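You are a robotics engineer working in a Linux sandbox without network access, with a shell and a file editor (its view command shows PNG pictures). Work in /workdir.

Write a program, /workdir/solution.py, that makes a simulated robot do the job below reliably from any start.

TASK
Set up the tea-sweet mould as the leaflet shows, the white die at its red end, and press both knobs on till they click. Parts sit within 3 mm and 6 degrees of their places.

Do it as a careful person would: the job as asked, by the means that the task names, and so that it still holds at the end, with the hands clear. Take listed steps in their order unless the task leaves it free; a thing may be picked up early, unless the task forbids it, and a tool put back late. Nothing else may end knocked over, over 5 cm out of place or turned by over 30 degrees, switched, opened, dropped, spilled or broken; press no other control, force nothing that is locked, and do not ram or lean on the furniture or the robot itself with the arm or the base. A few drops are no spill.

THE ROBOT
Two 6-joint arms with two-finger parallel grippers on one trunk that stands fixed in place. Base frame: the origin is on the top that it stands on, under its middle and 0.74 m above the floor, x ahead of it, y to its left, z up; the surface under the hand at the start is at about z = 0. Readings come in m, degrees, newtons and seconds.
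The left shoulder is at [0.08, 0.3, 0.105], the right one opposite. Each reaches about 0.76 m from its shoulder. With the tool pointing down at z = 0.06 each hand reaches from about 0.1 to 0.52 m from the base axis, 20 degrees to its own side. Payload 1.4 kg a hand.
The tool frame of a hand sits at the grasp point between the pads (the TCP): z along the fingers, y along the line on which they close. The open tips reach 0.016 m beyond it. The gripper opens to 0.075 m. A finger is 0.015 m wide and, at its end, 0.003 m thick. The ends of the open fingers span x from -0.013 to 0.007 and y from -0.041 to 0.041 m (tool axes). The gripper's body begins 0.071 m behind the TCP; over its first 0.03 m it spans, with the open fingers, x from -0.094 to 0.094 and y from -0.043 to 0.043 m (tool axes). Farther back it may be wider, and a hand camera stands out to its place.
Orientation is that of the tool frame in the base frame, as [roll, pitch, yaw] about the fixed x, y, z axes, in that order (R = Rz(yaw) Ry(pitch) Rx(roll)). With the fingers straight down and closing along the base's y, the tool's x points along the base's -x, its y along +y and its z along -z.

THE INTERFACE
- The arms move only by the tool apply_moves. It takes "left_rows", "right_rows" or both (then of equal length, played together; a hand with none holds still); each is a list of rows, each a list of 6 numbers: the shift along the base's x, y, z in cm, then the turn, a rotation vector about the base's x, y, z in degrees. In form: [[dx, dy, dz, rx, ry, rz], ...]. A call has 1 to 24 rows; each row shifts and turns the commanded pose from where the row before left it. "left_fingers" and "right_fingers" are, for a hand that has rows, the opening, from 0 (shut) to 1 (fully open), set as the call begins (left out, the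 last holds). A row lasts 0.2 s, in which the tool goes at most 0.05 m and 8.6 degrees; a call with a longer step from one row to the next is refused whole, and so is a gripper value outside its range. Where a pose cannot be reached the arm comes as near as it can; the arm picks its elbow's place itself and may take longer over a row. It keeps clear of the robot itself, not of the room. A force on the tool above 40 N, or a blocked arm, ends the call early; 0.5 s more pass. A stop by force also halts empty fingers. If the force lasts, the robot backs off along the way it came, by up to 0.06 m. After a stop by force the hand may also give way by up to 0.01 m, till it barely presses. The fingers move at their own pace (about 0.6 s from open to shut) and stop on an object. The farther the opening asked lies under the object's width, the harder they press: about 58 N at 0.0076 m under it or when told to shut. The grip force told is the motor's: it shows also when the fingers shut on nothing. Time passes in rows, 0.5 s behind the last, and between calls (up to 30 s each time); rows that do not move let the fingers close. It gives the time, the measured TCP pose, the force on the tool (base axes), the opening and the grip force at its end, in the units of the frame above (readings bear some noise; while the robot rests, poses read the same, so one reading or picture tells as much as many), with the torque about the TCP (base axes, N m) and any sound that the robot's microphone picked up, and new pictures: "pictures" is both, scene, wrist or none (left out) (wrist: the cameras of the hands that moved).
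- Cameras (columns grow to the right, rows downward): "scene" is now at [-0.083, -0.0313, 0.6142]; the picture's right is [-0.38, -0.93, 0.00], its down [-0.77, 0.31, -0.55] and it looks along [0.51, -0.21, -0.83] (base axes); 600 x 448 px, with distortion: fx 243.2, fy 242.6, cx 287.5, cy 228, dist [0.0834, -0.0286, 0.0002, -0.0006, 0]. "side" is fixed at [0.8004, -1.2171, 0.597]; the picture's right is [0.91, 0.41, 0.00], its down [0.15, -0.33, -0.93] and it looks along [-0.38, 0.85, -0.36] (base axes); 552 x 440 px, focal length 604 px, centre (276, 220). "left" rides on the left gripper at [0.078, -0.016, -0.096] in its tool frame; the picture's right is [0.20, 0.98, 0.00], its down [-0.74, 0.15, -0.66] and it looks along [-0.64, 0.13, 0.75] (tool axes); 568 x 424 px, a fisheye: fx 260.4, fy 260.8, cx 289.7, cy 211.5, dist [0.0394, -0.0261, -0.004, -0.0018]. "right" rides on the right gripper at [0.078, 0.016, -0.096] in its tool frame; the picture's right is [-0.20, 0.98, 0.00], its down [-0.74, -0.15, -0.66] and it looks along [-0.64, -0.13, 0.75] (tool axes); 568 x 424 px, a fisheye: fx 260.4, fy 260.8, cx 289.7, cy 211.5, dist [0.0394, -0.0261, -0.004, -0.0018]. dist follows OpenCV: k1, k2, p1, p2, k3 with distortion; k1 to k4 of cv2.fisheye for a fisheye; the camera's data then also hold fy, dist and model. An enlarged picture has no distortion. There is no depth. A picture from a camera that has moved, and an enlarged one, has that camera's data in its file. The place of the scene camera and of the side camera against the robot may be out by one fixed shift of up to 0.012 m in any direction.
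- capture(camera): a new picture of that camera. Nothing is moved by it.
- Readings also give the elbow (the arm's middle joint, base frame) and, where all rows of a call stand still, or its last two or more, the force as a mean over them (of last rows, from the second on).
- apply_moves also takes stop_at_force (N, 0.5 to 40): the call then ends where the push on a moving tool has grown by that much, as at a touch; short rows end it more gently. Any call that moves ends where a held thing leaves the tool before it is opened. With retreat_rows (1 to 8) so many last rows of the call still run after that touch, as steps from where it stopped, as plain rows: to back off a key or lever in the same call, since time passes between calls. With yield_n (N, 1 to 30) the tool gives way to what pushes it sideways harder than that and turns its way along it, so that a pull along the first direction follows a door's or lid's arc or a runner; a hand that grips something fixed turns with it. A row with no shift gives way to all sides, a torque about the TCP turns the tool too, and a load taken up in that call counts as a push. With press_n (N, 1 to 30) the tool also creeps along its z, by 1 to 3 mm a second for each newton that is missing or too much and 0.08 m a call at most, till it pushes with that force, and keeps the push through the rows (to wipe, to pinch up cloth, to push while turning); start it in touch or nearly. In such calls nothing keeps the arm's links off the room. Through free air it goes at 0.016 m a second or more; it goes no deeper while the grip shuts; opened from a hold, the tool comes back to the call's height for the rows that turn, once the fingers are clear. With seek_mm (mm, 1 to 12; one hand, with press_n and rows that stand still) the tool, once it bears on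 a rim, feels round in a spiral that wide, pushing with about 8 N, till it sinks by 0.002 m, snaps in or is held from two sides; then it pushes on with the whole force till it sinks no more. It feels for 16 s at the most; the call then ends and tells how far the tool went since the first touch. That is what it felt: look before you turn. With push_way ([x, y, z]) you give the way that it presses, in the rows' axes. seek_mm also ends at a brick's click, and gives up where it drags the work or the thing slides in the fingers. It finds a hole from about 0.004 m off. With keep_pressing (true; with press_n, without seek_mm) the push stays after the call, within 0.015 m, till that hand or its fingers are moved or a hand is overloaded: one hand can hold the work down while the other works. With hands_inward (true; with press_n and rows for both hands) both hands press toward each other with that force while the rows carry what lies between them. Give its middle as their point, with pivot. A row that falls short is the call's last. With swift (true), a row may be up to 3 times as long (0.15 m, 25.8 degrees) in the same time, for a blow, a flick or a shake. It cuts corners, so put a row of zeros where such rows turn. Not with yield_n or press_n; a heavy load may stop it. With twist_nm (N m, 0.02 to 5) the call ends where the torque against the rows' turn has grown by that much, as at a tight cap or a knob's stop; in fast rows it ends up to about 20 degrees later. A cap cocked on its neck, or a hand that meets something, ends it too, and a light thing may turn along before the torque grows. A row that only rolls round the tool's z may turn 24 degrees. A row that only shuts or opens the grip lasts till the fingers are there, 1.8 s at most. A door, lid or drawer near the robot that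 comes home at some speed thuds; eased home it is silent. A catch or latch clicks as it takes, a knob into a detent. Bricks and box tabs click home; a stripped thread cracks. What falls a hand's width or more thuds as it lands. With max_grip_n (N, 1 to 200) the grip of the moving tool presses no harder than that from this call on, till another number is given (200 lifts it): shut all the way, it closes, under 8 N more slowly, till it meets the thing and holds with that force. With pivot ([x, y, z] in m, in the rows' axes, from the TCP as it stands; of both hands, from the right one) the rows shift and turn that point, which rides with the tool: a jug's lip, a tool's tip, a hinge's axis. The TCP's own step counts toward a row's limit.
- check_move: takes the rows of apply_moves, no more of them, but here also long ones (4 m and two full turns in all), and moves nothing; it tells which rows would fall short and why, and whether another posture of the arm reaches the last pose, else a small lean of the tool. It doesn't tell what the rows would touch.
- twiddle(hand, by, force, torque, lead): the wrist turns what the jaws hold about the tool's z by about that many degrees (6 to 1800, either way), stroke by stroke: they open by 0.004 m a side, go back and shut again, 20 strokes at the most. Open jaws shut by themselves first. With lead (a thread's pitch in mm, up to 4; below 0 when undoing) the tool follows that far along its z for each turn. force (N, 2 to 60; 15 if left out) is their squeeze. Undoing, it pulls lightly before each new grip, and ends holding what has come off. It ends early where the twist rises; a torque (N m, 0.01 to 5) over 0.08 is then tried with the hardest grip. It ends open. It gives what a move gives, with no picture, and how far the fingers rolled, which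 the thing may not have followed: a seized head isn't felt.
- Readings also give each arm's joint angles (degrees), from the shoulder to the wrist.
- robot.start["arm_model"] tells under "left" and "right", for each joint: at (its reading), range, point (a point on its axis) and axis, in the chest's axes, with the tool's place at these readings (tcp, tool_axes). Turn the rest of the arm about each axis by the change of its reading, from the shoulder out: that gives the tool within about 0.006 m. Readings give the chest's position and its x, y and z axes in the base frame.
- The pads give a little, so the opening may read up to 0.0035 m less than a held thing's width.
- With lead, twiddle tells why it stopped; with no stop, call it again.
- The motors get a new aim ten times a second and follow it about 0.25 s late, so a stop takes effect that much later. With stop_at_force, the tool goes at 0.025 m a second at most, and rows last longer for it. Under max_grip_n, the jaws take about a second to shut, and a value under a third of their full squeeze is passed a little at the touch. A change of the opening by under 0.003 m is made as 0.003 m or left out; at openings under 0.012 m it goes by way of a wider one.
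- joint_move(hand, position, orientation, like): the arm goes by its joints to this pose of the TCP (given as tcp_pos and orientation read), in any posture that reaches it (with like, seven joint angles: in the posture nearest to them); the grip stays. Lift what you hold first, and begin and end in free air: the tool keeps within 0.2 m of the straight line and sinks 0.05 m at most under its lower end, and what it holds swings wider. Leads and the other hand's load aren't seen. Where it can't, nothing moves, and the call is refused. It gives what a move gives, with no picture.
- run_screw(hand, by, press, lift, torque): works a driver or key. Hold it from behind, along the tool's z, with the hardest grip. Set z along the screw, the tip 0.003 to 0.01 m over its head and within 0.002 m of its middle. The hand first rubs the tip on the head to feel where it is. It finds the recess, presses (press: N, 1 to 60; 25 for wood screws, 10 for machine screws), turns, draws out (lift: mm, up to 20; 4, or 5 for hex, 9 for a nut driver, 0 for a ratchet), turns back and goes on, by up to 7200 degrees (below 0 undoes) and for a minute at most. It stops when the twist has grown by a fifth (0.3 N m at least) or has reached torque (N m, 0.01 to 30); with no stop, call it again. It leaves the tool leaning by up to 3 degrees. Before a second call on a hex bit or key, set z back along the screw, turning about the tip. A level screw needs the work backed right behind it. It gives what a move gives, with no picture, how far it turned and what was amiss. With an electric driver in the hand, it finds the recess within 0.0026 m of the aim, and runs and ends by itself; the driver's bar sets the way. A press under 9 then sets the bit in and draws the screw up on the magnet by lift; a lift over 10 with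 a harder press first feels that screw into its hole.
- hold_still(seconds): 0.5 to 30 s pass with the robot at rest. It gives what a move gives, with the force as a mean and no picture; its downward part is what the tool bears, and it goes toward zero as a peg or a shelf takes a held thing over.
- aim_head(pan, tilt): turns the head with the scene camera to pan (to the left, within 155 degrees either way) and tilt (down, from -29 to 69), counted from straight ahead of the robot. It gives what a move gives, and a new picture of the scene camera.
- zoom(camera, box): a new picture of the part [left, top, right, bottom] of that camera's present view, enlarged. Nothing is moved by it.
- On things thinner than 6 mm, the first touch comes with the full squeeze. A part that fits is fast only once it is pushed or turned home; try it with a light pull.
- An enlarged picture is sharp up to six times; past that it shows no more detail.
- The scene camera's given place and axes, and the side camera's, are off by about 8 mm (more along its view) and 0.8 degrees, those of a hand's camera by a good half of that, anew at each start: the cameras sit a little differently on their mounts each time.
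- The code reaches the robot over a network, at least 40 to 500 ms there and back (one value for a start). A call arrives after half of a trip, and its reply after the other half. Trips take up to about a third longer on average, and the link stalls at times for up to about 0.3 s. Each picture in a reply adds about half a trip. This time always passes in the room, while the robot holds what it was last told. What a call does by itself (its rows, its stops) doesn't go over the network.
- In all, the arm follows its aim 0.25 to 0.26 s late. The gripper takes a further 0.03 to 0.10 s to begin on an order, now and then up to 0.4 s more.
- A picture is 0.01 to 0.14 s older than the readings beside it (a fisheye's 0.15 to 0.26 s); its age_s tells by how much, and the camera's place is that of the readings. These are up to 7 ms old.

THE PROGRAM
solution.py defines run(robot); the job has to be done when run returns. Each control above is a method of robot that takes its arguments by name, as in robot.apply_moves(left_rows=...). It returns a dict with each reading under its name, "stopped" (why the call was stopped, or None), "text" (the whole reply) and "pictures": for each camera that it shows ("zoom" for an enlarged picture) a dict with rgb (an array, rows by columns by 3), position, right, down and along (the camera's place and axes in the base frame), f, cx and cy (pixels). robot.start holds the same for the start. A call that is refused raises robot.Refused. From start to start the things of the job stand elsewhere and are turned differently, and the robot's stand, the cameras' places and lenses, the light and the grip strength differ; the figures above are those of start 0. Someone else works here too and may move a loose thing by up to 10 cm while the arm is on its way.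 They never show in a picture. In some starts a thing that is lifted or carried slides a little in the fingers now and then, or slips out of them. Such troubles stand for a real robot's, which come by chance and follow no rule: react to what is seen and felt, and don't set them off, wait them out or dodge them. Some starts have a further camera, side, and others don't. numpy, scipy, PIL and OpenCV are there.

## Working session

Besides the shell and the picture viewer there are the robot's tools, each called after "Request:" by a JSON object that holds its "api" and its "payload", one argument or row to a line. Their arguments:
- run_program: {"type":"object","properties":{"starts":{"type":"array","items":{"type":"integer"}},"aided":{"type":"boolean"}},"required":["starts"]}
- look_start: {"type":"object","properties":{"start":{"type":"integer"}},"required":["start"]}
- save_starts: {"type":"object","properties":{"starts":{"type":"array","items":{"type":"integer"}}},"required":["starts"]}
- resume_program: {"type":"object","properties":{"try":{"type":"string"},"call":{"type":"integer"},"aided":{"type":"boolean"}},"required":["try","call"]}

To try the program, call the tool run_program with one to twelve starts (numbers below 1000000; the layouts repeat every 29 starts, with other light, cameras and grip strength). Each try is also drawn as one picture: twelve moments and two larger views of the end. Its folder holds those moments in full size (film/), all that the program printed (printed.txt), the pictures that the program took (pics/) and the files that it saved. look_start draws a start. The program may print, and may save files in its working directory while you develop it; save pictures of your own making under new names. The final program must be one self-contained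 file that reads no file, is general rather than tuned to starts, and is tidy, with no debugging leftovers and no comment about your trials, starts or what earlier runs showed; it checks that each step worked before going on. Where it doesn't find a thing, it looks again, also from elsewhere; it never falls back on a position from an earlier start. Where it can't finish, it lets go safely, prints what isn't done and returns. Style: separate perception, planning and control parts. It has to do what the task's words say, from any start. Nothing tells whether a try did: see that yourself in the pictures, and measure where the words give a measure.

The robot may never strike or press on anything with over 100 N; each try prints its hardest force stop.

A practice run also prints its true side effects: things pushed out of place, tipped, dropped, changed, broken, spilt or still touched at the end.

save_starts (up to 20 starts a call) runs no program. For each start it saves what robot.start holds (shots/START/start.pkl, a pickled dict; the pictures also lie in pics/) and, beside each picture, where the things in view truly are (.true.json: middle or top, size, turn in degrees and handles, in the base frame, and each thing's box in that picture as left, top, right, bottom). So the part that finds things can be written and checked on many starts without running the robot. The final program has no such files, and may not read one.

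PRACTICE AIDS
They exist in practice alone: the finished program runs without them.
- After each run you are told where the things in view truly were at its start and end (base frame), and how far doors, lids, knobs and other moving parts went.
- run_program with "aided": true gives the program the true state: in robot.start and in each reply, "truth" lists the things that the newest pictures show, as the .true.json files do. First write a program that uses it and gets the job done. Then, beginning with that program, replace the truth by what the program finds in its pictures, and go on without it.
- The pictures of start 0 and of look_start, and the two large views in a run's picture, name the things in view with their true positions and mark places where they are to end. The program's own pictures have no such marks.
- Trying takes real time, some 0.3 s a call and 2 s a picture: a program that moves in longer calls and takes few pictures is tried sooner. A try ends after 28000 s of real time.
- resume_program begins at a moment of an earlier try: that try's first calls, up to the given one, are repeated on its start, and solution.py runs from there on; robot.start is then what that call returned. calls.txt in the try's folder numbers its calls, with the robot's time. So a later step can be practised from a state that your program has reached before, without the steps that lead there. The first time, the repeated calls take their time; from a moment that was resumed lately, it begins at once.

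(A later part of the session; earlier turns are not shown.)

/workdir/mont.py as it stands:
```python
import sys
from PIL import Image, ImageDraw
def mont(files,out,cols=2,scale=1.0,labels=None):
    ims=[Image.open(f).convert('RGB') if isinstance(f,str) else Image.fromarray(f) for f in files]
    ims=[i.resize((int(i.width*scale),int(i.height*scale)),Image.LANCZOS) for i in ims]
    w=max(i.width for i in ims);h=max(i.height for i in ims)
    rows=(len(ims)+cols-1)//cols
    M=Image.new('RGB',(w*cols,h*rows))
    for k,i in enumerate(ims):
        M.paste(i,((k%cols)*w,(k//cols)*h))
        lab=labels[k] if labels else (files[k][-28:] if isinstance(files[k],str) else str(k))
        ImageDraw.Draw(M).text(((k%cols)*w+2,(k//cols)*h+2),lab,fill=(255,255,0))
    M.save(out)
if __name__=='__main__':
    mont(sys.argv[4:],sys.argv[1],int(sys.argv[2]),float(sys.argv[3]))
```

View /workdir/v/a.png

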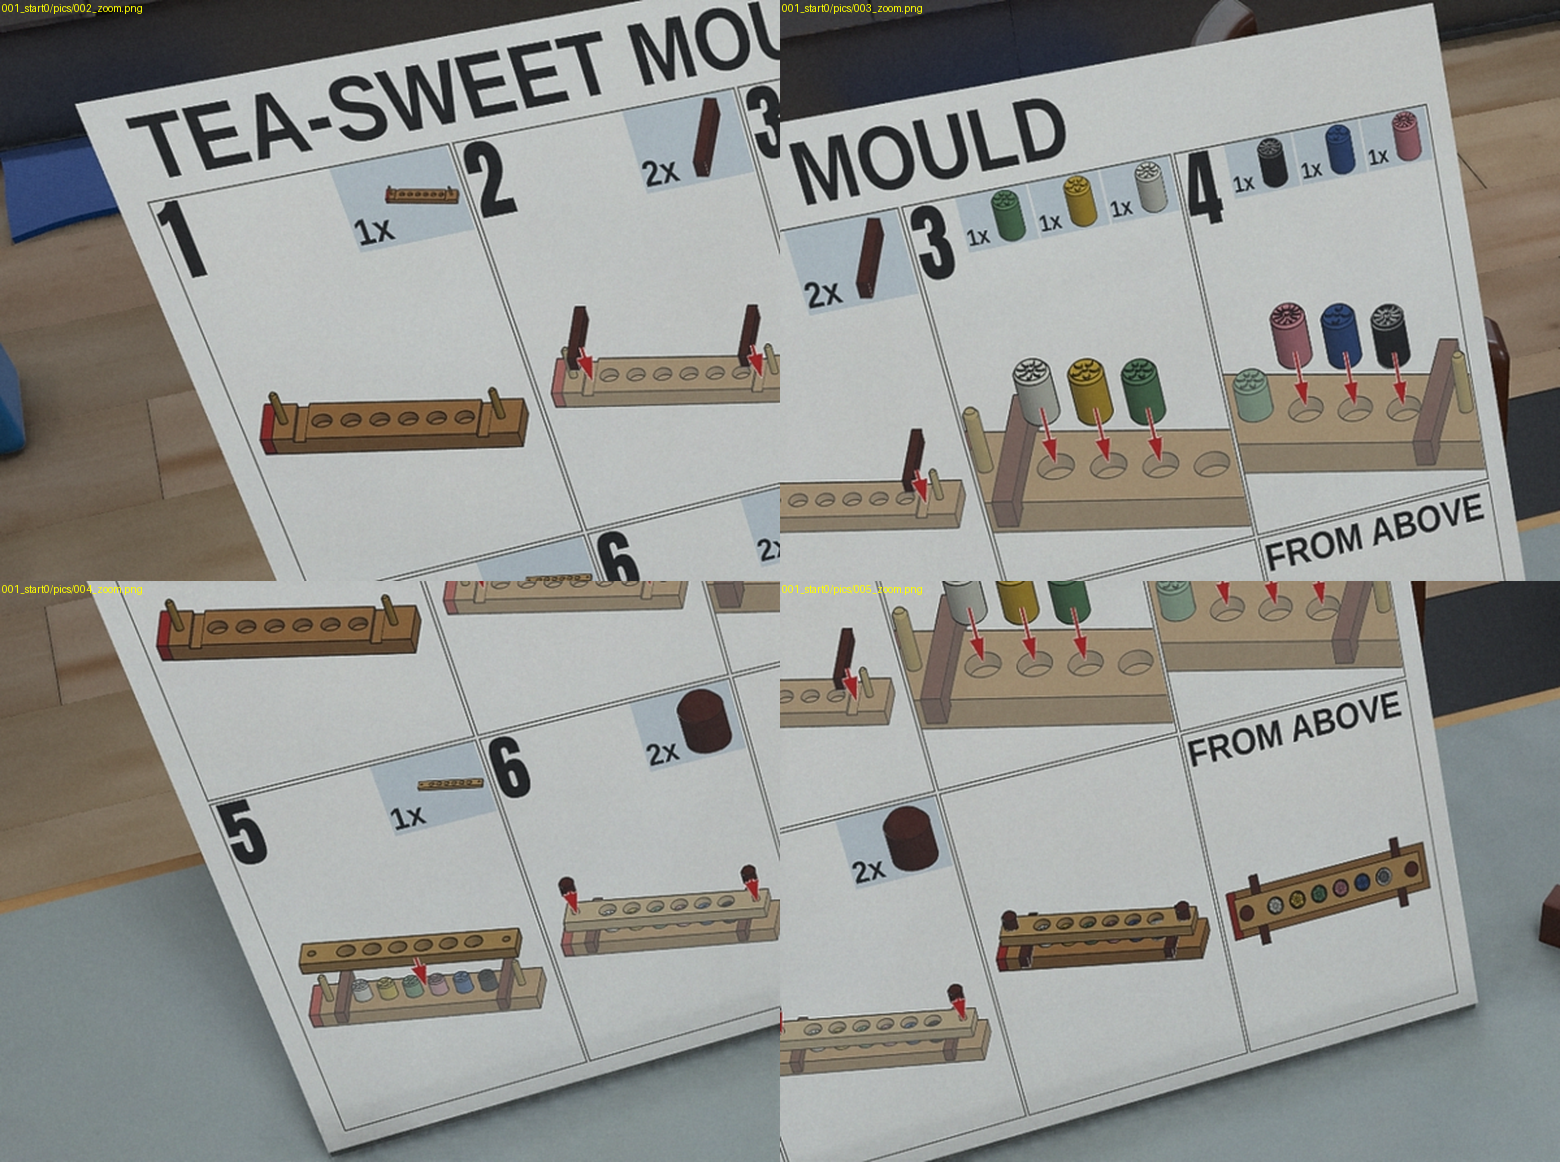

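View /workdir/v/b.png

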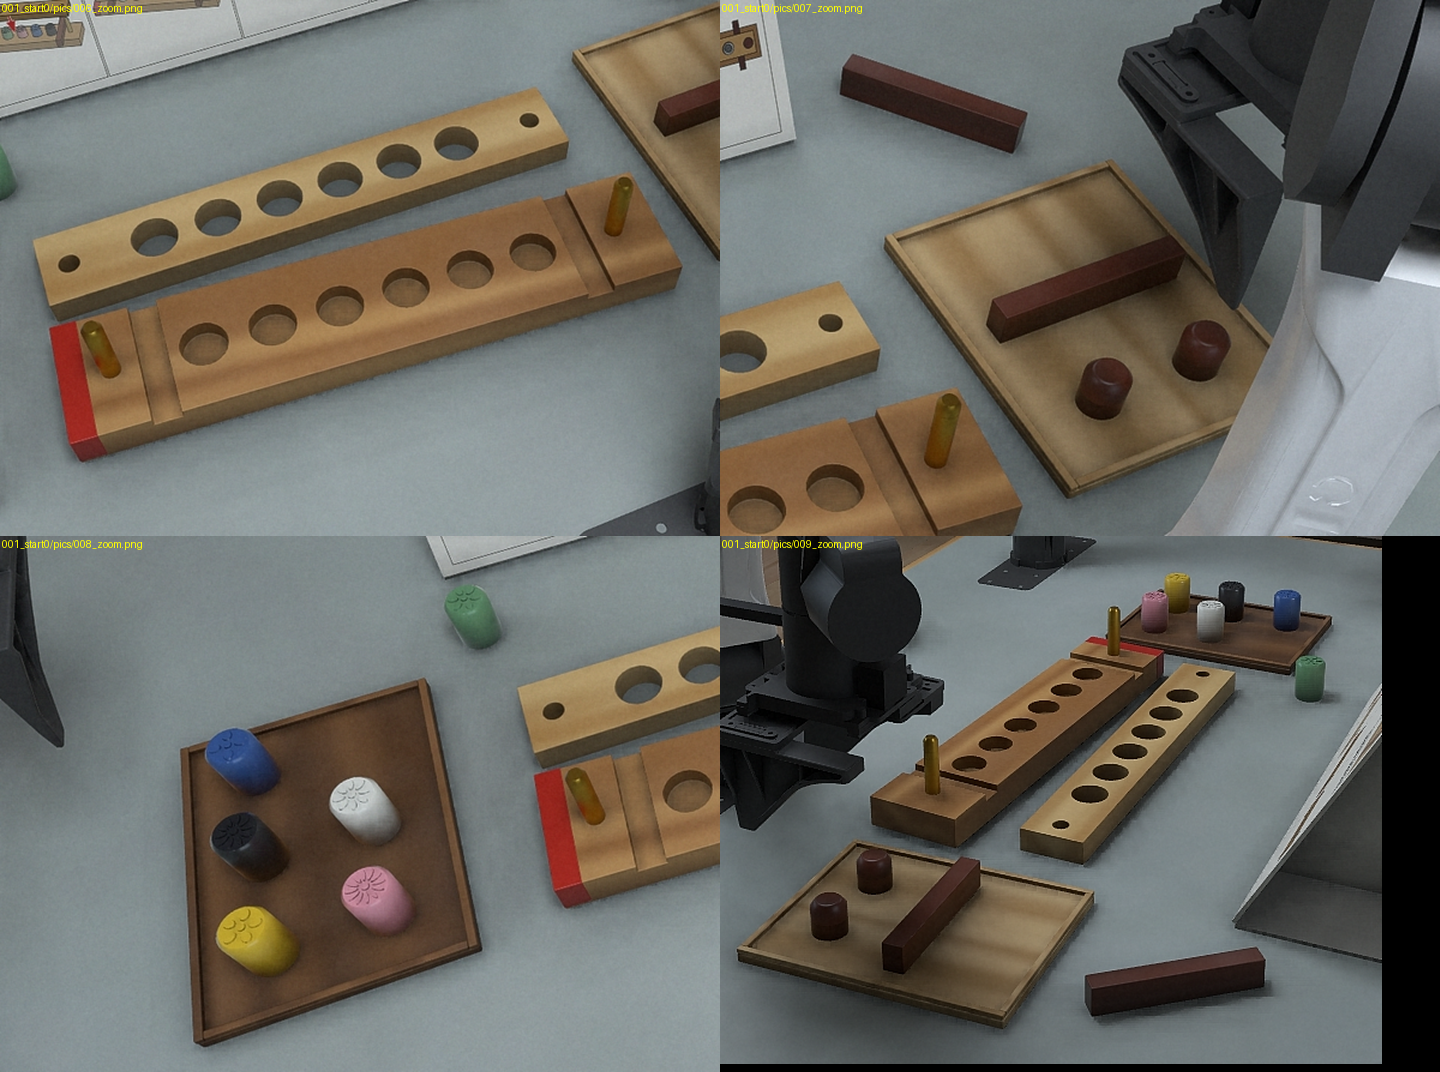

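```bash
cd /workdir; ls shots/1/pics; python3 mont.py v/a.png 3 1 shots/{1,2,3,4,5,6,7,8,9}/pics/000_scene.png; python3 - <<'E'
import json,glob,pickle
for s in range(15):
    st=pickle.load(open(f'shots/{s}/start.pkl','rb'))
    T={}
    for f in glob.glob(f'shots/{s}/pics/*.true.json'):
        for t in json.load(open(f))['things']:
            T[(t['name'],tuple(t['centre']))]=t
    print('---',s,list(st['pictures']),st['head pan, tilt'],st['left_tcp_pos'],st['right_tcp_pos'],st['chest position'])
    print('; '.join(f"{t['name'].replace(' flower die','')} {t['centre']} {t['yaw']:.0f}"+(f" tilt{t['tilt']}" if t['tilt'] else '') for k,t in sorted(T.items())))
    if s<3: print({t['name']:t['size'] for t in T.values()})
E
```

```text
000_left.json
000_left.png
000_left.true.json
000_right.json
000_right.png
000_right.true.json
000_scene.json
000_scene.png
000_scene.true.json
000_side.json
000_side.png
000_side.true.json
--- 0 ['scene', 'right', 'left', 'side'] [-22.1, 56.4] [0.3918, 0.2949, 0.1138] [0.2442, -0.4914, 0.1184] [0.0, -0.0, 0.105]
black [0.338, 0.198, 0.027] -91; blue [0.4, 0.197, 0.027] -91; die tray [0.337, 0.166, 0.006] -91; fittings tray [0.329, -0.449, 0.006] -88; green [0.467, 0.05, 0.02] -44; pink [0.275, 0.135, 0.027] -91; rest stick [0.339, -0.449, 0.018] 2; rest stick [0.519, -0.445, 0.011] -50; six-hole board [0.37, -0.143, 0.01] -90; sweet mould base [0.27, -0.15, 0.038] -94; white [0.337, 0.134, 0.027] -91; wooden knob [0.273, -0.42, 0.02] -88; wooden knob [0.275, -0.484, 0.02] -88; yellow [0.276, 0.199, 0.027] -91
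{'sweet mould base': [0.38, 0.08, 0.076], 'rest stick': [0.016, 0.12, 0.022], 'white flower die': [0.028, 0.028, 0.039], 'yellow flower die': [0.028, 0.028, 0.039], 'green flower die': [0.028, 0.028, 0.039], 'pink flower die': [0.028, 0.028, 0.039], 'blue flower die': [0.028, 0.028, 0.039], 'black flower die': [0.028, 0.028, 0.039], 'six-hole board': [0.356, 0.054, 0.02], 'wooden knob': [0.026, 0.026, 0.026], 'fittings tray': [0.16, 0.2, 0.011], 'die tray': [0.15, 0.2, 0.011]}
--- 1 ['scene', 'right', 'left', 'side'] [-18.4, 49.3] [0.3967, 0.2956, 0.1131] [0.3961, -0.2957, 0.1196] [0.0, 0.0, 0.105]
black [0.341, 0.199, 0.027] -96; blue [0.589, 0.141, 0.02] 63; die tray [0.337, 0.167, 0.006] -96; fittings tray [0.308, -0.45, 0.006] -79; green [0.486, 0.104, 0.02] -49; pink [0.272, 0.142, 0.027] -96; rest stick [0.318, -0.448, 0.018] 11; rest stick [0.452, -0.306, 0.011] 180; six-hole board [0.39, -0.14, 0.01] -90; sweet mould base [0.293, -0.14, 0.038] -89; tea-sweet mould leaflet [0.6, -0.175, 0.133] -97; white [0.334, 0.135, 0.027] -96; wooden knob [0.248, -0.429, 0.02] -79; wooden knob [0.261, -0.492, 0.02] -79; yellow [0.279, 0.205, 0.027] -96
{'sweet mould base': [0.38, 0.08, 0.076], 'rest stick': [0.016, 0.12, 0.022], 'white flower die': [0.028, 0.028, 0.039], 'yellow flower die': [0.028, 0.028, 0.039], 'green flower die': [0.028, 0.028, 0.039], 'pink flower die': [0.028, 0.028, 0.039], 'blue flower die': [0.028, 0.028, 0.039], 'black flower die': [0.028, 0.028, 0.039], 'six-hole board': [0.356, 0.054, 0.02], 'wooden knob': [0.026, 0.026, 0.026], 'die tray': [0.15, 0.2, 0.011], 'fittings tray': [0.16, 0.2, 0.011], 'tea-sweet mould leaflet': [0.42, 0.193, 0.265]}
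--- 2 ['scene', 'right', 'left', 'side'] [-11.9, 61.1] [0.3975, 0.2949, 0.1128] [0.2441, -0.4925, 0.1179] [-0.0001, -0.0001, 0.105]
black [0.324, 0.2, 0.027] -86; blue [0.481, 0.151, 0.02] 172; die tray [0.327, 0.168, 0.006] -86; fittings tray [0.304, -0.45, 0.006] -86; green [0.445, 0.07, 0.02] -103; pink [0.267, 0.131, 0.027] -86; platter lid [0.59, -0.43, -0.15] -90; rest stick [0.314, -0.449, 0.018] 4; rest stick [0.502, -0.469, 0.011] 136; six-hole board [0.406, -0.147, 0.01] -90; sweet mould base [0.271, -0.15, 0.038] -94; white [0.329, 0.136, 0.027] -86; wooden knob [0.248, -0.421, 0.02] -86; wooden knob [0.252, -0.485, 0.02] -86; yellow [0.263, 0.195, 0.027] -86
{'sweet mould base': [0.38, 0.08, 0.076], 'rest stick': [0.016, 0.12, 0.022], 'white flower die': [0.028, 0.028, 0.039], 'yellow flower die': [0.028, 0.028, 0.039], 'green flower die': [0.028, 0.028, 0.039], 'pink flower die': [0.028, 0.028, 0.039], 'blue flower die': [0.028, 0.028, 0.039], 'black flower die': [0.028, 0.028, 0.039], 'six-hole board': [0.356, 0.054, 0.02], 'wooden knob': [0.026, 0.026, 0.026], 'fittings tray': [0.16, 0.2, 0.011], 'die tray': [0.15, 0.2, 0.011], 'platter lid': [0.208, 0.208, 0.079]}
--- 3 ['scene', 'right', 'left', 'side'] [-16.0, 52.2] [0.3971, 0.2949, 0.1285] [0.3991, -0.2962, 0.1258] [-0.0, 0.0001, 0.1049]
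black [0.175, 0.093, 0.027] -45; blue [0.339, 0.141, 0.02] 132; die tray [0.198, 0.071, 0.006] -45; fittings tray [0.611, -0.356, 0.006] -48; green [0.372, 0.056, 0.02] -142; pink [0.177, 0.004, 0.027] -45; rest stick [0.618, -0.349, 0.018] 42; rest stick [0.628, -0.193, 0.011] -136; six-hole board [0.444, -0.12, 0.01] -50; sweet mould base [0.358, -0.185, 0.038] -44; tea-sweet mould leaflet [0.597, 0.05, 0.133] -43; white [0.221, 0.048, 0.027] -45; wooden knob [0.358, -0.487, 0.013] -152; wooden knob [0.591, -0.416, 0.02] -48; yellow [0.132, 0.049, 0.027] -45
--- 4 ['scene', 'right', 'left', 'side'] [-3.0, 56.8] [0.3958, 0.2984, 0.1131] [0.3945, -0.2961, 0.1218] [0.0001, -0.0, 0.105]
black [0.157, 0.078, 0.027] -44; blue [0.237, 0.102, 0.027] -11; die tray [0.18, 0.056, 0.006] -44; fittings tray [0.622, -0.354, 0.006] -45; green [0.312, 0.098, 0.02] -143; pink [0.16, -0.011, 0.027] -44; rest stick [0.629, -0.346, 0.018] 45; rest stick [0.814, -0.297, 0.011] -153; six-hole board [0.479, -0.086, 0.01] -41; sweet mould base [0.369, -0.166, 0.038] -45; tea-sweet mould leaflet [0.579, 0.073, 0.133] -45; white [0.203, 0.034, 0.027] -44; wooden knob [0.43, -0.376, 0.013] -143; wooden knob [0.539, -0.363, 0.02] -19; yellow [0.114, 0.033, 0.027] -44
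--- 5 ['scene', 'right', 'left', 'side'] [-21.2, 56.9] [0.3978, 0.2954, 0.112] [0.3982, -0.2955, 0.1191] [-0.0003, -0.0001, 0.1048]
black [0.356, 0.242, 0.027] -87; blue [0.418, 0.245, 0.027] -87; die tray [0.358, 0.21, 0.006] -87; fittings tray [0.303, -0.379, 0.006] -90; green [0.421, 0.181, 0.027] -87; pink [0.163, 0.092, 0.02] 110; rest stick [0.313, -0.379, 0.018] 0; rest stick [0.486, -0.339, 0.011] 87; six-hole board [0.387, -0.07, 0.01] -87; sweet mould base [0.277, -0.092, 0.038] -90; tea-sweet mould leaflet [0.592, -0.08, 0.133] -86; white [0.359, 0.178, 0.027] -87; wooden knob [0.234, -0.318, 0.02] 37; wooden knob [0.249, -0.411, 0.02] -90; yellow [0.294, 0.239, 0.027] -87
--- 6 ['scene', 'right', 'left', 'side'] [-20.0, 61.1] [0.3964, 0.2952, 0.1122] [0.3967, -0.2959, 0.1193] [-0.0001, -0.0001, 0.1049]
black [0.33, 0.194, 0.027] -91; blue [0.392, 0.194, 0.027] -91; die tray [0.33, 0.162, 0.006] -91; fittings tray [0.345, -0.442, 0.006] -92; green [0.392, 0.13, 0.027] -91; pink [0.18, 0.049, 0.02] 10; rest stick [0.355, -0.443, 0.018] -2; rest stick [0.41, -0.444, 0.018] -2; short end board [0.305, -0.275, -0.318] -90; six-hole board [0.412, -0.137, 0.01] -83; sweet mould base [0.279, -0.143, 0.038] -90; tea-sweet mould leaflet [0.582, -0.134, 0.133] -89; white [0.33, 0.13, 0.027] -91; wooden knob [0.278, -0.381, 0.02] -26; wooden knob [0.289, -0.473, 0.02] -92; yellow [0.268, 0.195, 0.027] -91
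--- 7 ['scene', 'right', 'left', 'side'] [-20.3, 60.1] [0.3975, 0.2953, 0.1129] [0.2481, -0.4875, 0.1182] [0.0, 0.0001, 0.1049]
black [0.34, 0.192, 0.027] -90; blue [0.518, 0.106, 0.02] -122; die tray [0.34, 0.16, 0.006] -90; fittings tray [0.328, -0.448, 0.006] -95; green [0.448, -0.007, 0.02] -82; pink [0.278, 0.128, 0.027] -90; rest stick [0.338, -0.448, 0.018] -5; rest stick [0.526, -0.439, 0.011] 146; six-hole board [0.39, -0.14, 0.01] -90; sweet mould base [0.278, -0.127, 0.038] -83; white [0.34, 0.128, 0.027] -90; wooden knob [0.271, -0.475, 0.02] -95; wooden knob [0.276, -0.411, 0.02] -95; wooden press screw [0.228, -0.405, -0.316] 0; yellow [0.278, 0.192, 0.027] -90
--- 8 ['scene', 'right', 'left', 'side'] [-13.9, 52.4] [0.3962, 0.2954, 0.112] [0.2135, -0.5154, 0.1179] [0.0001, 0.0, 0.1048]
black [0.323, 0.138, 0.027] -89; blue [0.385, 0.14, 0.027] -89; die tray [0.324, 0.106, 0.006] -89; fittings tray [0.34, -0.49, 0.006] -90; green [0.591, 0.068, 0.02] -34; pink [0.262, 0.073, 0.027] -89; rest stick [0.35, -0.49, 0.018] 0; rest stick [0.5, -0.548, 0.011] -170; six-hole board [0.404, -0.171, 0.01] -87; sweet mould base [0.283, -0.201, 0.038] -86; white [0.324, 0.074, 0.027] -89; wooden knob [0.132, -0.396, 0.013] -55; wooden knob [0.285, -0.522, 0.02] -90; wooden press screw [0.228, -0.455, -0.316] 0; yellow [0.261, 0.137, 0.027] -89
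--- 9 ['scene', 'right', 'left', 'side'] [-5.2, 55.6] [0.3962, 0.2948, 0.1132] [0.3962, -0.2954, 0.1199] [0.0, -0.0001, 0.105]
black [0.175, 0.089, 0.027] -46; blue [0.433, 0.199, 0.02] -180; die tray [0.197, 0.066, 0.006] -46; fittings tray [0.623, -0.353, 0.006] -48; green [0.264, 0.086, 0.027] -46; pink [0.175, 0.0, 0.027] -46; rest stick [0.63, -0.346, 0.018] 42; rest stick [0.671, -0.309, 0.018] 42; six-hole board [0.467, -0.101, 0.01] -48; sweet mould base [0.381, -0.18, 0.038] -49; tea-sweet mould leaflet [0.618, 0.011, 0.133] -46; white [0.22, 0.043, 0.027] -46; wooden knob [0.394, -0.435, 0.013] 117; wooden knob [0.604, -0.413, 0.02] -48; yellow [0.131, 0.046, 0.027] -46
--- 10 ['scene', 'right', 'left', 'side'] [-22.2, 57.7] [0.3987, 0.2956, 0.1146] [0.3978, -0.2946, 0.1189] [-0.0001, -0.0, 0.105]
black [0.34, 0.192, 0.027] -90; blue [0.49, 0.203, 0.02] -1; die tray [0.34, 0.16, 0.006] -90; fittings tray [0.324, -0.449, 0.006] -82; green [0.51, 0.136, 0.02] -130; pink [0.278, 0.128, 0.027] -90; rest stick [0.334, -0.448, 0.018] 8; rest stick [0.493, -0.438, 0.011] 155; six-hole board [0.394, -0.129, 0.01] -92; sweet mould base [0.272, -0.134, 0.038] -94; tea-sweet mould leaflet [0.596, -0.139, 0.133] -98; white [0.34, 0.128, 0.027] -90; wooden knob [0.176, -0.333, 0.013] -14; wooden knob [0.274, -0.489, 0.02] -82; yellow [0.278, 0.192, 0.027] -90
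--- 11 ['scene', 'right', 'left', 'side'] [-21.2, 45.9] [0.3972, 0.2956, 0.1071] [0.2463, -0.4897, 0.1178] [-0.0001, -0.0, 0.105]
black [0.327, 0.197, 0.027] -93; blue [0.389, 0.194, 0.027] -93; die tray [0.326, 0.165, 0.006] -93; fittings tray [0.34, -0.44, 0.006] -90; green [0.501, 0.139, 0.02] 176; pink [0.263, 0.136, 0.027] -93; rest stick [0.35, -0.44, 0.018] 0; rest stick [0.546, -0.421, 0.011] 106; six-hole board [0.416, -0.163, 0.01] -87; sweet mould base [0.297, -0.135, 0.038] -92; white [0.325, 0.133, 0.027] -93; wooden knob [0.149, -0.334, 0.013] -87; wooden knob [0.285, -0.472, 0.02] -90; yellow [0.266, 0.199, 0.027] -93
--- 12 ['scene', 'right', 'left', 'side'] [-22.9, 51.3] [0.3963, 0.2952, 0.1129] [0.3987, -0.2955, 0.1191] [-0.0001, 0.0001, 0.1049]
black [0.34, 0.192, 0.027] -90; blue [0.519, 0.162, 0.02] 56; die tray [0.34, 0.16, 0.006] -90; fittings tray [0.337, -0.433, 0.006] -87; green [0.438, 0.071, 0.02] -55; pink [0.278, 0.128, 0.027] -90; rest stick [0.347, -0.433, 0.018] 3; rest stick [0.402, -0.43, 0.018] 3; six-hole board [0.38, -0.144, 0.01] -92; sweet mould base [0.285, -0.133, 0.038] -88; tea-sweet mould leaflet [0.599, -0.116, 0.133] -92; white [0.34, 0.128, 0.027] -90; wooden knob [0.253, -0.378, 0.02] 91; wooden knob [0.284, -0.468, 0.02] -87; yellow [0.278, 0.192, 0.027] -90
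--- 13 ['scene', 'right', 'left', 'side'] [-5.1, 56.1] [0.3969, 0.2949, 0.1132] [0.3955, -0.2957, 0.1203] [0.0, 0.0, 0.105]
black [0.347, 0.191, 0.027] -102; blue [0.512, 0.245, 0.02] -13; die tray [0.34, 0.16, 0.006] -102; eight-sided platter [0.582, -0.18, -0.173] -90; fittings tray [0.34, -0.44, 0.006] -90; green [0.458, 0.091, 0.02] -175; pink [0.273, 0.142, 0.027] -102; rest stick [0.35, -0.44, 0.018] 0; rest stick [0.405, -0.44, 0.018] 0; six-hole board [0.398, -0.143, 0.01] -96; sweet mould base [0.286, -0.14, 0.038] -91; tea-sweet mould leaflet [0.606, -0.137, 0.133] -91; white [0.333, 0.129, 0.027] -102; wooden knob [0.285, -0.472, 0.02] -90; wooden knob [0.304, -0.378, 0.02] 78; yellow [0.286, 0.204, 0.027] -102
--- 14 ['scene', 'right', 'left', 'side'] [-15.7, 62.7] [0.3987, 0.2954, 0.113] [0.3971, -0.2955, 0.1191] [0.0, -0.0001, 0.1049]
black [0.333, 0.196, 0.027] -88; blue [0.519, 0.214, 0.02] 81; die tray [0.334, 0.164, 0.006] -88; fittings tray [0.348, -0.432, 0.006] -96; green [0.528, 0.121, 0.02] 91; pink [0.273, 0.129, 0.027] -88; rest stick [0.358, -0.433, 0.018] -6; rest stick [0.412, -0.439, 0.018] -6; six-hole board [0.416, -0.137, 0.01] -87; sweet mould base [0.289, -0.132, 0.038] -93; tea-sweet mould leaflet [0.596, -0.149, 0.133] -98; white [0.335, 0.132, 0.027] -88; wooden knob [0.289, -0.458, 0.02] -96; wooden knob [0.296, -0.394, 0.02] -96; yellow [0.271, 0.193, 0.027] -88
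```

View /workdir/v/a.png

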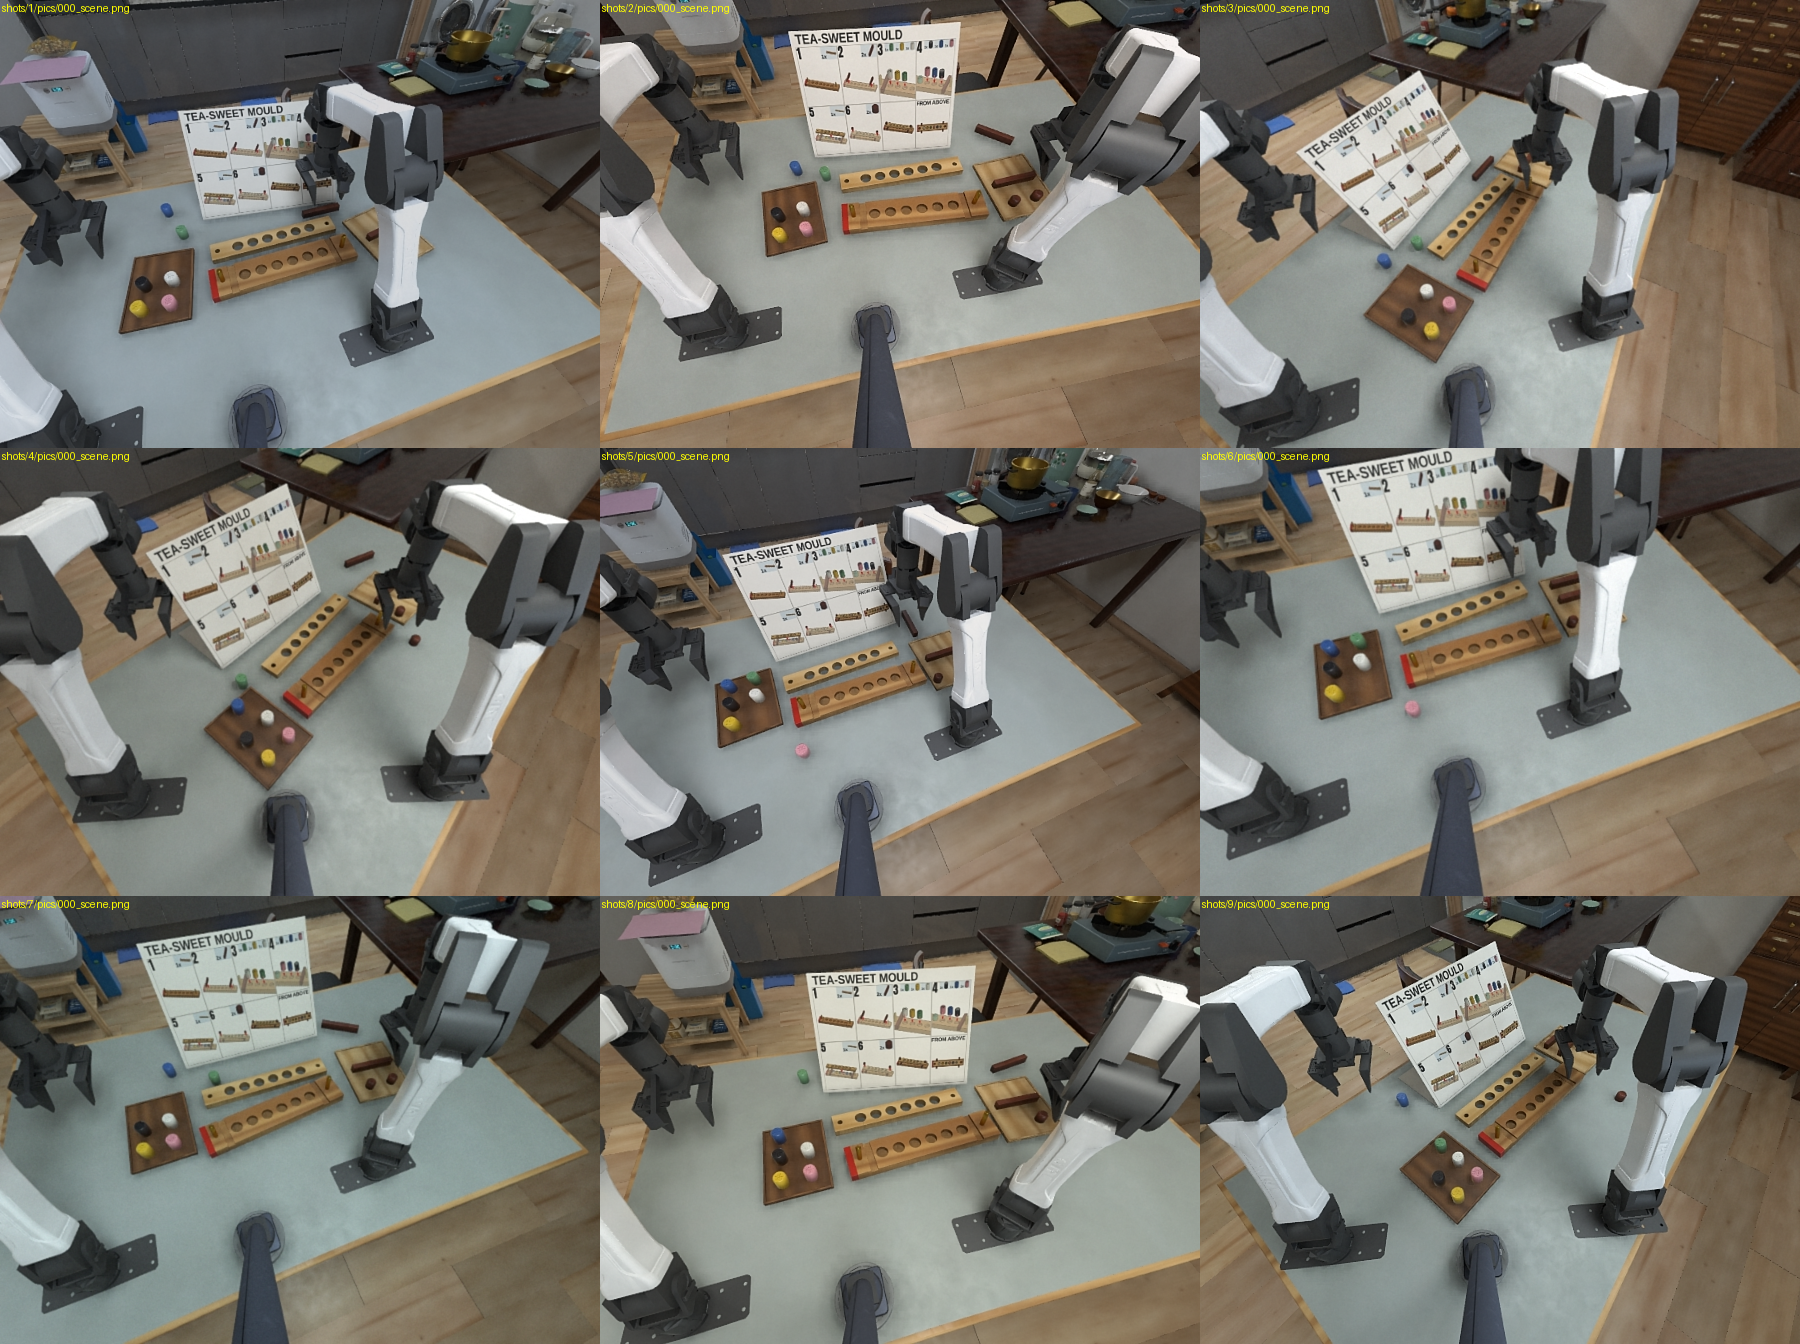

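Request:
{"api": "save_starts", "payload": {
  "starts": [15,16,17,18,19,20,21,22,23,24,25,26,27,28,29,33,62,1004]
}}

```text
shots/15: start.pkl, pics/000_scene.true.json, pics/000_right.true.json, pics/000_left.true.json, pics/000_side.true.json
shots/16: start.pkl, pics/000_scene.true.json, pics/000_right.true.json, pics/000_left.true.json, pics/000_side.true.json
shots/17: start.pkl, pics/000_scene.true.json, pics/000_right.true.json, pics/000_left.true.json, pics/000_side.true.json
shots/18: start.pkl, pics/000_scene.true.json, pics/000_right.true.json, pics/000_left.true.json, pics/000_side.true.json
shots/19: start.pkl, pics/000_scene.true.json, pics/000_right.true.json, pics/000_left.true.json, pics/000_side.true.json
shots/20: start.pkl, pics/000_scene.true.json, pics/000_right.true.json, pics/000_left.true.json, pics/000_side.true.json
shots/21: start.pkl, pics/000_scene.true.json, pics/000_right.true.json, pics/000_left.true.json, pics/000_side.true.json
shots/22: start.pkl, pics/000_scene.true.json, pics/000_right.true.json, pics/000_left.true.json, pics/000_side.true.json
shots/23: start.pkl, pics/000_scene.true.json, pics/000_right.true.json, pics/000_left.true.json, pics/000_side.true.json
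shots/24: start.pkl, pics/000_scene.true.json, pics/000_right.true.json, pics/000_left.true.json, pics/000_side.true.json
shots/25: start.pkl, pics/000_scene.true.json, pics/000_right.true.json, pics/000_left.true.json, pics/000_side.true.json
shots/26: start.pkl, pics/000_scene.true.json, pics/000_right.true.json, pics/000_left.true.json, pics/000_side.true.json
shots/27: start.pkl, pics/000_scene.true.json, pics/000_right.true.json, pics/000_left.true.json, pics/000_side.true.json
shots/28: start.pkl, pics/000_scene.true.json, pics/000_right.true.json, pics/000_left.true.json, pics/000_side.true.json
shots/29: start.pkl, pics/000_scene.true.json, pics/000_right.true.json, pics/000_left.true.json, pics/000_side.true.json
start 33: the simulator could not run this start; take another
shots/62: start.pkl, pics/000_scene.true.json, pics/000_right.true.json, pics/000_left.true.json, pics/000_side.true.json
shots/1004: start.pkl, pics/000_scene.true.json, pics/000_right.true.json, pics/000_left.true.json, pics/000_side.true.json
```

```bash
cd /workdir; cat > lay.py <<'E'
import json,glob,pickle,numpy as np,sys
def things(s):
    T={}
    for f in glob.glob(f'shots/{s}/pics/*.true.json'):
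        for t in json.load(open(f))['things']:
            if t['centre'][2]>-0.05: T[(t['name'],tuple(t['centre']))]=t
    return [t for k,t in sorted(T.items())]
if __name__=='__main__':
  for s in sys.argv[1:]:
    st=pickle.load(open(f'shots/{s}/start.pkl','rb'))
    print('---',s,len(st['pictures']),st['head pan, tilt'],st['right_tcp_pos'][:2])
    sh={'sweet mould base':'BASE','six-hole board':'board','rest stick':'st','wooden knob':'kn','tea-sweet mould leaflet':'leaf'}
    print('; '.join(f"{sh.get(t['name'],t['name'].replace(' flower die',''))} {t['centre'][0]:.2f},{t['centre'][1]:.2f}"+(f" {t['yaw']:.0f}" if 'die' not in t['name'] and 'knob' not in t['name'] else '')+(f" tilt{t['tilt']}" if t['tilt'] else '') for t in things(s) if 'tray' not in t['name']))
E
python3 lay.py 15 16 17 18 19 20 21 22 23 24 25 26 27 28 29 33 62 1004
```

```text
--- 15 4 [-8.8, 62.5] [0.3973, -0.2959]
black 0.33,0.20; blue 0.40,0.20; green 0.49,0.14; pink 0.27,0.13; st 0.35,-0.43 2; st 0.40,-0.42 2; board 0.42,-0.12 -90; BASE 0.27,-0.14 -89; leaf 0.62,-0.17 -90; white 0.34,0.13; kn 0.18,-0.24; kn 0.28,-0.46; yellow 0.27,0.20
--- 16 4 [-24.3, 52.5] [0.1661, -0.5406]
black 0.27,0.09; blue 0.33,0.10; green 0.42,0.02; pink 0.22,0.02; st 0.30,-0.54 0; st 0.35,-0.54 0; board 0.37,-0.24 -87; BASE 0.23,-0.25 -84; white 0.28,0.03; kn 0.26,-0.48; kn 0.42,-0.56; yellow 0.21,0.08
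--- 17 4 [-21.9, 62.8] [0.3959, -0.2957]
black 0.34,0.19; blue 0.41,0.21; green 0.55,0.16; pink 0.28,0.13; st 0.34,-0.44 4; st 0.41,-0.42 4; board 0.42,-0.14 -90; BASE 0.28,-0.14 -82; leaf 0.58,-0.14 -88; white 0.34,0.13; kn 0.27,-0.41; kn 0.28,-0.48; yellow 0.28,0.19
--- 18 4 [-5.8, 50.8] [0.3967, -0.2953]
black 0.17,0.09; blue 0.22,0.16; green 0.30,0.23; pink 0.18,0.00; st 0.62,-0.36 45; st 0.76,-0.27 63; board 0.45,-0.12 -46; BASE 0.36,-0.16 -44; leaf 0.59,0.03 -47; white 0.22,0.05; kn 0.33,-0.45; kn 0.60,-0.43; yellow 0.13,0.05
--- 19 4 [-12.0, 46.0] [0.2223, -0.5063]
black 0.33,0.15; blue 0.41,0.12; green 0.53,0.07; pink 0.27,0.08; st 0.34,-0.49 -3; st 0.52,-0.51 6; board 0.42,-0.17 -85; BASE 0.29,-0.18 -88; white 0.33,0.08; kn 0.14,-0.39; kn 0.28,-0.52; yellow 0.27,0.15
--- 20 4 [-8.8, 44.9] [0.3967, -0.2958]
black 0.33,0.20; blue 0.41,0.16; green 0.49,0.13; pink 0.27,0.14; st 0.32,-0.45 2; st 0.39,-0.43 -4; board 0.40,-0.15 -89; BASE 0.28,-0.14 -89; leaf 0.58,-0.16 -82; white 0.33,0.13; kn 0.25,-0.42; kn 0.25,-0.48; yellow 0.27,0.20
--- 21 4 [-8.4, 57.4] [0.3948, -0.2958]
black 0.16,0.08; blue 0.22,0.21; green 0.34,0.21; pink 0.17,-0.01; st 0.63,-0.35 45; st 0.67,-0.31 45; board 0.47,-0.10 -48; BASE 0.39,-0.17 -45; leaf 0.59,0.05 -46; white 0.21,0.04; kn 0.37,-0.40; kn 0.61,-0.41; yellow 0.12,0.03
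--- 22 4 [-20.9, 56.9] [0.2396, -0.4951]
black 0.34,0.19; blue 0.40,0.19; green 0.40,0.13; pink 0.08,0.04; st 0.33,-0.44 1; st 0.39,-0.44 1; board 0.41,-0.12 -91; BASE 0.30,-0.12 -89; white 0.34,0.13; kn 0.24,-0.39; kn 0.27,-0.47; yellow 0.28,0.19
--- 23 4 [-12.0, 57.5] [0.2083, -0.5165]
black 0.32,0.14; blue 0.54,0.10; green 0.46,-0.06; pink 0.25,0.08; st 0.34,-0.50 -2; st 0.40,-0.50 -2; board 0.39,-0.22 -90; BASE 0.28,-0.19 -91; white 0.31,0.07; kn 0.28,-0.46; kn 0.57,-0.48; yellow 0.25,0.14
--- 24 4 [-10.4, 55.5] [0.2443, -0.4901]
black 0.33,0.19; blue 0.48,0.26; green 0.53,0.18; pink 0.27,0.13; st 0.35,-0.44 0; st 0.41,-0.44 0; board 0.41,-0.13 -81; BASE 0.28,-0.15 -89; white 0.33,0.13; kn 0.26,-0.39; kn 0.28,-0.47; yellow 0.27,0.20
--- 25 4 [-25.7, 58.4] [0.3981, -0.2949]
black 0.34,0.19; blue 0.48,0.19; green 0.53,0.14; pink 0.28,0.13; st 0.35,-0.44 0; st 0.41,-0.44 0; board 0.39,-0.16 -85; BASE 0.28,-0.14 -94; leaf 0.58,-0.16 -83; white 0.34,0.13; kn 0.18,-0.31; kn 0.28,-0.47; yellow 0.28,0.19
--- 26 4 [-15.8, 57.1] [0.397, -0.2949]
black 0.16,0.09; blue 0.21,0.13; green 0.34,0.19; pink 0.15,0.00; st 0.62,-0.19 -137; st 0.63,-0.35 45; board 0.44,-0.10 -43; BASE 0.37,-0.17 -49; leaf 0.58,0.04 -43; white 0.20,0.04; kn 0.30,-0.42; kn 0.61,-0.41; yellow 0.11,0.05
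--- 27 4 [-10.6, 52.7] [0.3979, -0.2954]
black 0.34,0.19; blue 0.40,0.19; green 0.56,0.08; pink 0.28,0.13; st 0.35,-0.44 -4; st 0.41,-0.45 -4; board 0.39,-0.12 -81; BASE 0.28,-0.14 -89; leaf 0.58,-0.17 -90; white 0.34,0.13; kn 0.28,-0.39; kn 0.29,-0.47; yellow 0.28,0.19
--- 28 4 [-12.0, 63.3] [0.3974, -0.2958]
black 0.34,0.19; blue 0.54,0.11; green 0.43,0.07; pink 0.28,0.13; st 0.34,-0.44 5; st 0.40,-0.44 5; board 0.40,-0.15 -82; BASE 0.29,-0.15 -90; leaf 0.59,-0.14 -92; white 0.34,0.13; kn 0.27,-0.39; kn 0.28,-0.48; yellow 0.28,0.19
--- 29 4 [-14.7, 53.5] [0.2441, -0.4916]
black 0.34,0.20; blue 0.40,0.20; green 0.47,0.05; pink 0.28,0.14; st 0.34,-0.45 2; st 0.52,-0.45 -50; board 0.37,-0.14 -90; BASE 0.27,-0.15 -94; white 0.34,0.13; kn 0.27,-0.42; kn 0.28,-0.48; yellow 0.28,0.20Traceback (most recent call last):
  File "/workdir/lay.py", line 10, in <module>
    st=pickle.load(open(f'shots/{s}/start.pkl','rb'))
                   ~~~~^^^^^^^^^^^^^^^^^^^^^^^^^^^^^
FileNotFoundError: [Errno 2] No such file or directory: 'shots/33/start.pkl'
```

```bash
cd /workdir; python3 lay.py 62 1004 4 18; python3 mont.py v/a.png 3 1 shots/{4,18,22,16,23,62}/pics/000_scene.png shots/{4,18,22}/pics/000_side.png; cat shots/4/pics/000_{scene,left,right}.json shots/62/pics/000_{scene,left,right}.json
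```

```text
--- 62 4 [-26.3, 55.8] [0.3947, -0.296]
black 0.16,0.08; blue 0.24,0.10; green 0.31,0.10; pink 0.16,-0.01; st 0.63,-0.35 45; st 0.81,-0.30 -153; board 0.48,-0.09 -41; BASE 0.37,-0.17 -45; leaf 0.58,0.07 -45; white 0.20,0.03; kn 0.43,-0.38; kn 0.54,-0.36; yellow 0.11,0.03
--- 1004 4 [-12.9, 52.6] [0.3965, -0.2952]
black 0.17,0.09; blue 0.22,0.16; green 0.30,0.23; pink 0.18,0.00; st 0.62,-0.36 45; st 0.76,-0.27 63; board 0.45,-0.12 -46; BASE 0.36,-0.16 -44; leaf 0.59,0.03 -47; white 0.22,0.05; kn 0.33,-0.45; kn 0.60,-0.43; yellow 0.13,0.05
--- 4 4 [-3.0, 56.8] [0.3945, -0.2961]
black 0.16,0.08; blue 0.24,0.10; green 0.31,0.10; pink 0.16,-0.01; st 0.63,-0.35 45; st 0.81,-0.30 -153; board 0.48,-0.09 -41; BASE 0.37,-0.17 -45; leaf 0.58,0.07 -45; white 0.20,0.03; kn 0.43,-0.38; kn 0.54,-0.36; yellow 0.11,0.03
--- 18 4 [-5.8, 50.8] [0.3967, -0.2953]
black 0.17,0.09; blue 0.22,0.16; green 0.30,0.23; pink 0.18,0.00; st 0.62,-0.36 45; st 0.76,-0.27 63; board 0.45,-0.12 -46; BASE 0.36,-0.16 -44; leaf 0.59,0.03 -47; white 0.22,0.05; kn 0.33,-0.45; kn 0.60,-0.43; yellow 0.13,0.05
{"position": [-0.0776, -0.0043, 0.6135], "right": [-0.0528, -0.9986, 0.0], "down": [-0.8358, 0.0442, -0.5472], "along": [0.5464, -0.0289, -0.837], "f": 272.2, "cx": 287.5, "cy": 228.0, "fy": 271.6, "dist": [0.0834, -0.0286, 0.0002, -0.0006, 0], "model": "radial", "age_s": 0.045}{"position": [0.3211, 0.2814, 0.2113], "right": [-0.2081, 0.9781, -0.001], "down": [0.7543, 0.1612, 0.6364], "along": [0.6226, 0.1318, -0.7714], "f": 260.4, "cx": 289.7, "cy": 211.5, "fy": 260.8, "dist": [0.0394, -0.0261, -0.004, -0.0018], "model": "fisheye", "age_s": 0.18}{"position": [0.3205, -0.28, 0.2211], "right": [0.2081, 0.9781, -0.0036], "down": [0.7629, -0.1601, 0.6263], "along": [0.6121, -0.1331, -0.7796], "f":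 260.4, "cx": 289.7, "cy": 211.5, "fy": 260.8, "dist": [0.0394, -0.0261, -0.004, -0.0018], "model": "fisheye", "age_s": 0.238}{"position": [-0.0848, -0.0371, 0.615], "right": [-0.4429, -0.8966, 0.0], "down": [-0.7418, 0.3665, -0.5616], "along": [0.5035, -0.2487, -0.8274], "f": 267.7, "cx": 287.5, "cy": 228.0, "fy": 267.1, "dist": [0.0834, -0.0286, 0.0002, -0.0006, 0], "model": "radial", "age_s": 0.042}{"position": [0.3204, 0.2821, 0.2109], "right": [-0.2136, 0.9769, 0.0115], "down": [0.7528, 0.157, 0.6392], "along": [0.6226, 0.1451, -0.7689], "f": 260.4, "cx": 289.7, "cy": 211.5, "fy": 260.8, "dist": [0.0394, -0.0261, -0.004, -0.0018], "model": "fisheye", "age_s": 0.22}{"position": [0.3204, -0.2803, 0.2211], "right": [0.2055, 0.9786, -0.0044], "down": [0.7643, -0.1577, 0.6253], "along": [0.6112, -0.1319, -0.7804], "f": 260.4, "cx": 289.7, "cy": 211.5, "fy": 260.8, "dist": [0.0394, -0.0261, -0.004, -0.0018], "model": "fisheye", "age_s": 0.195}
```

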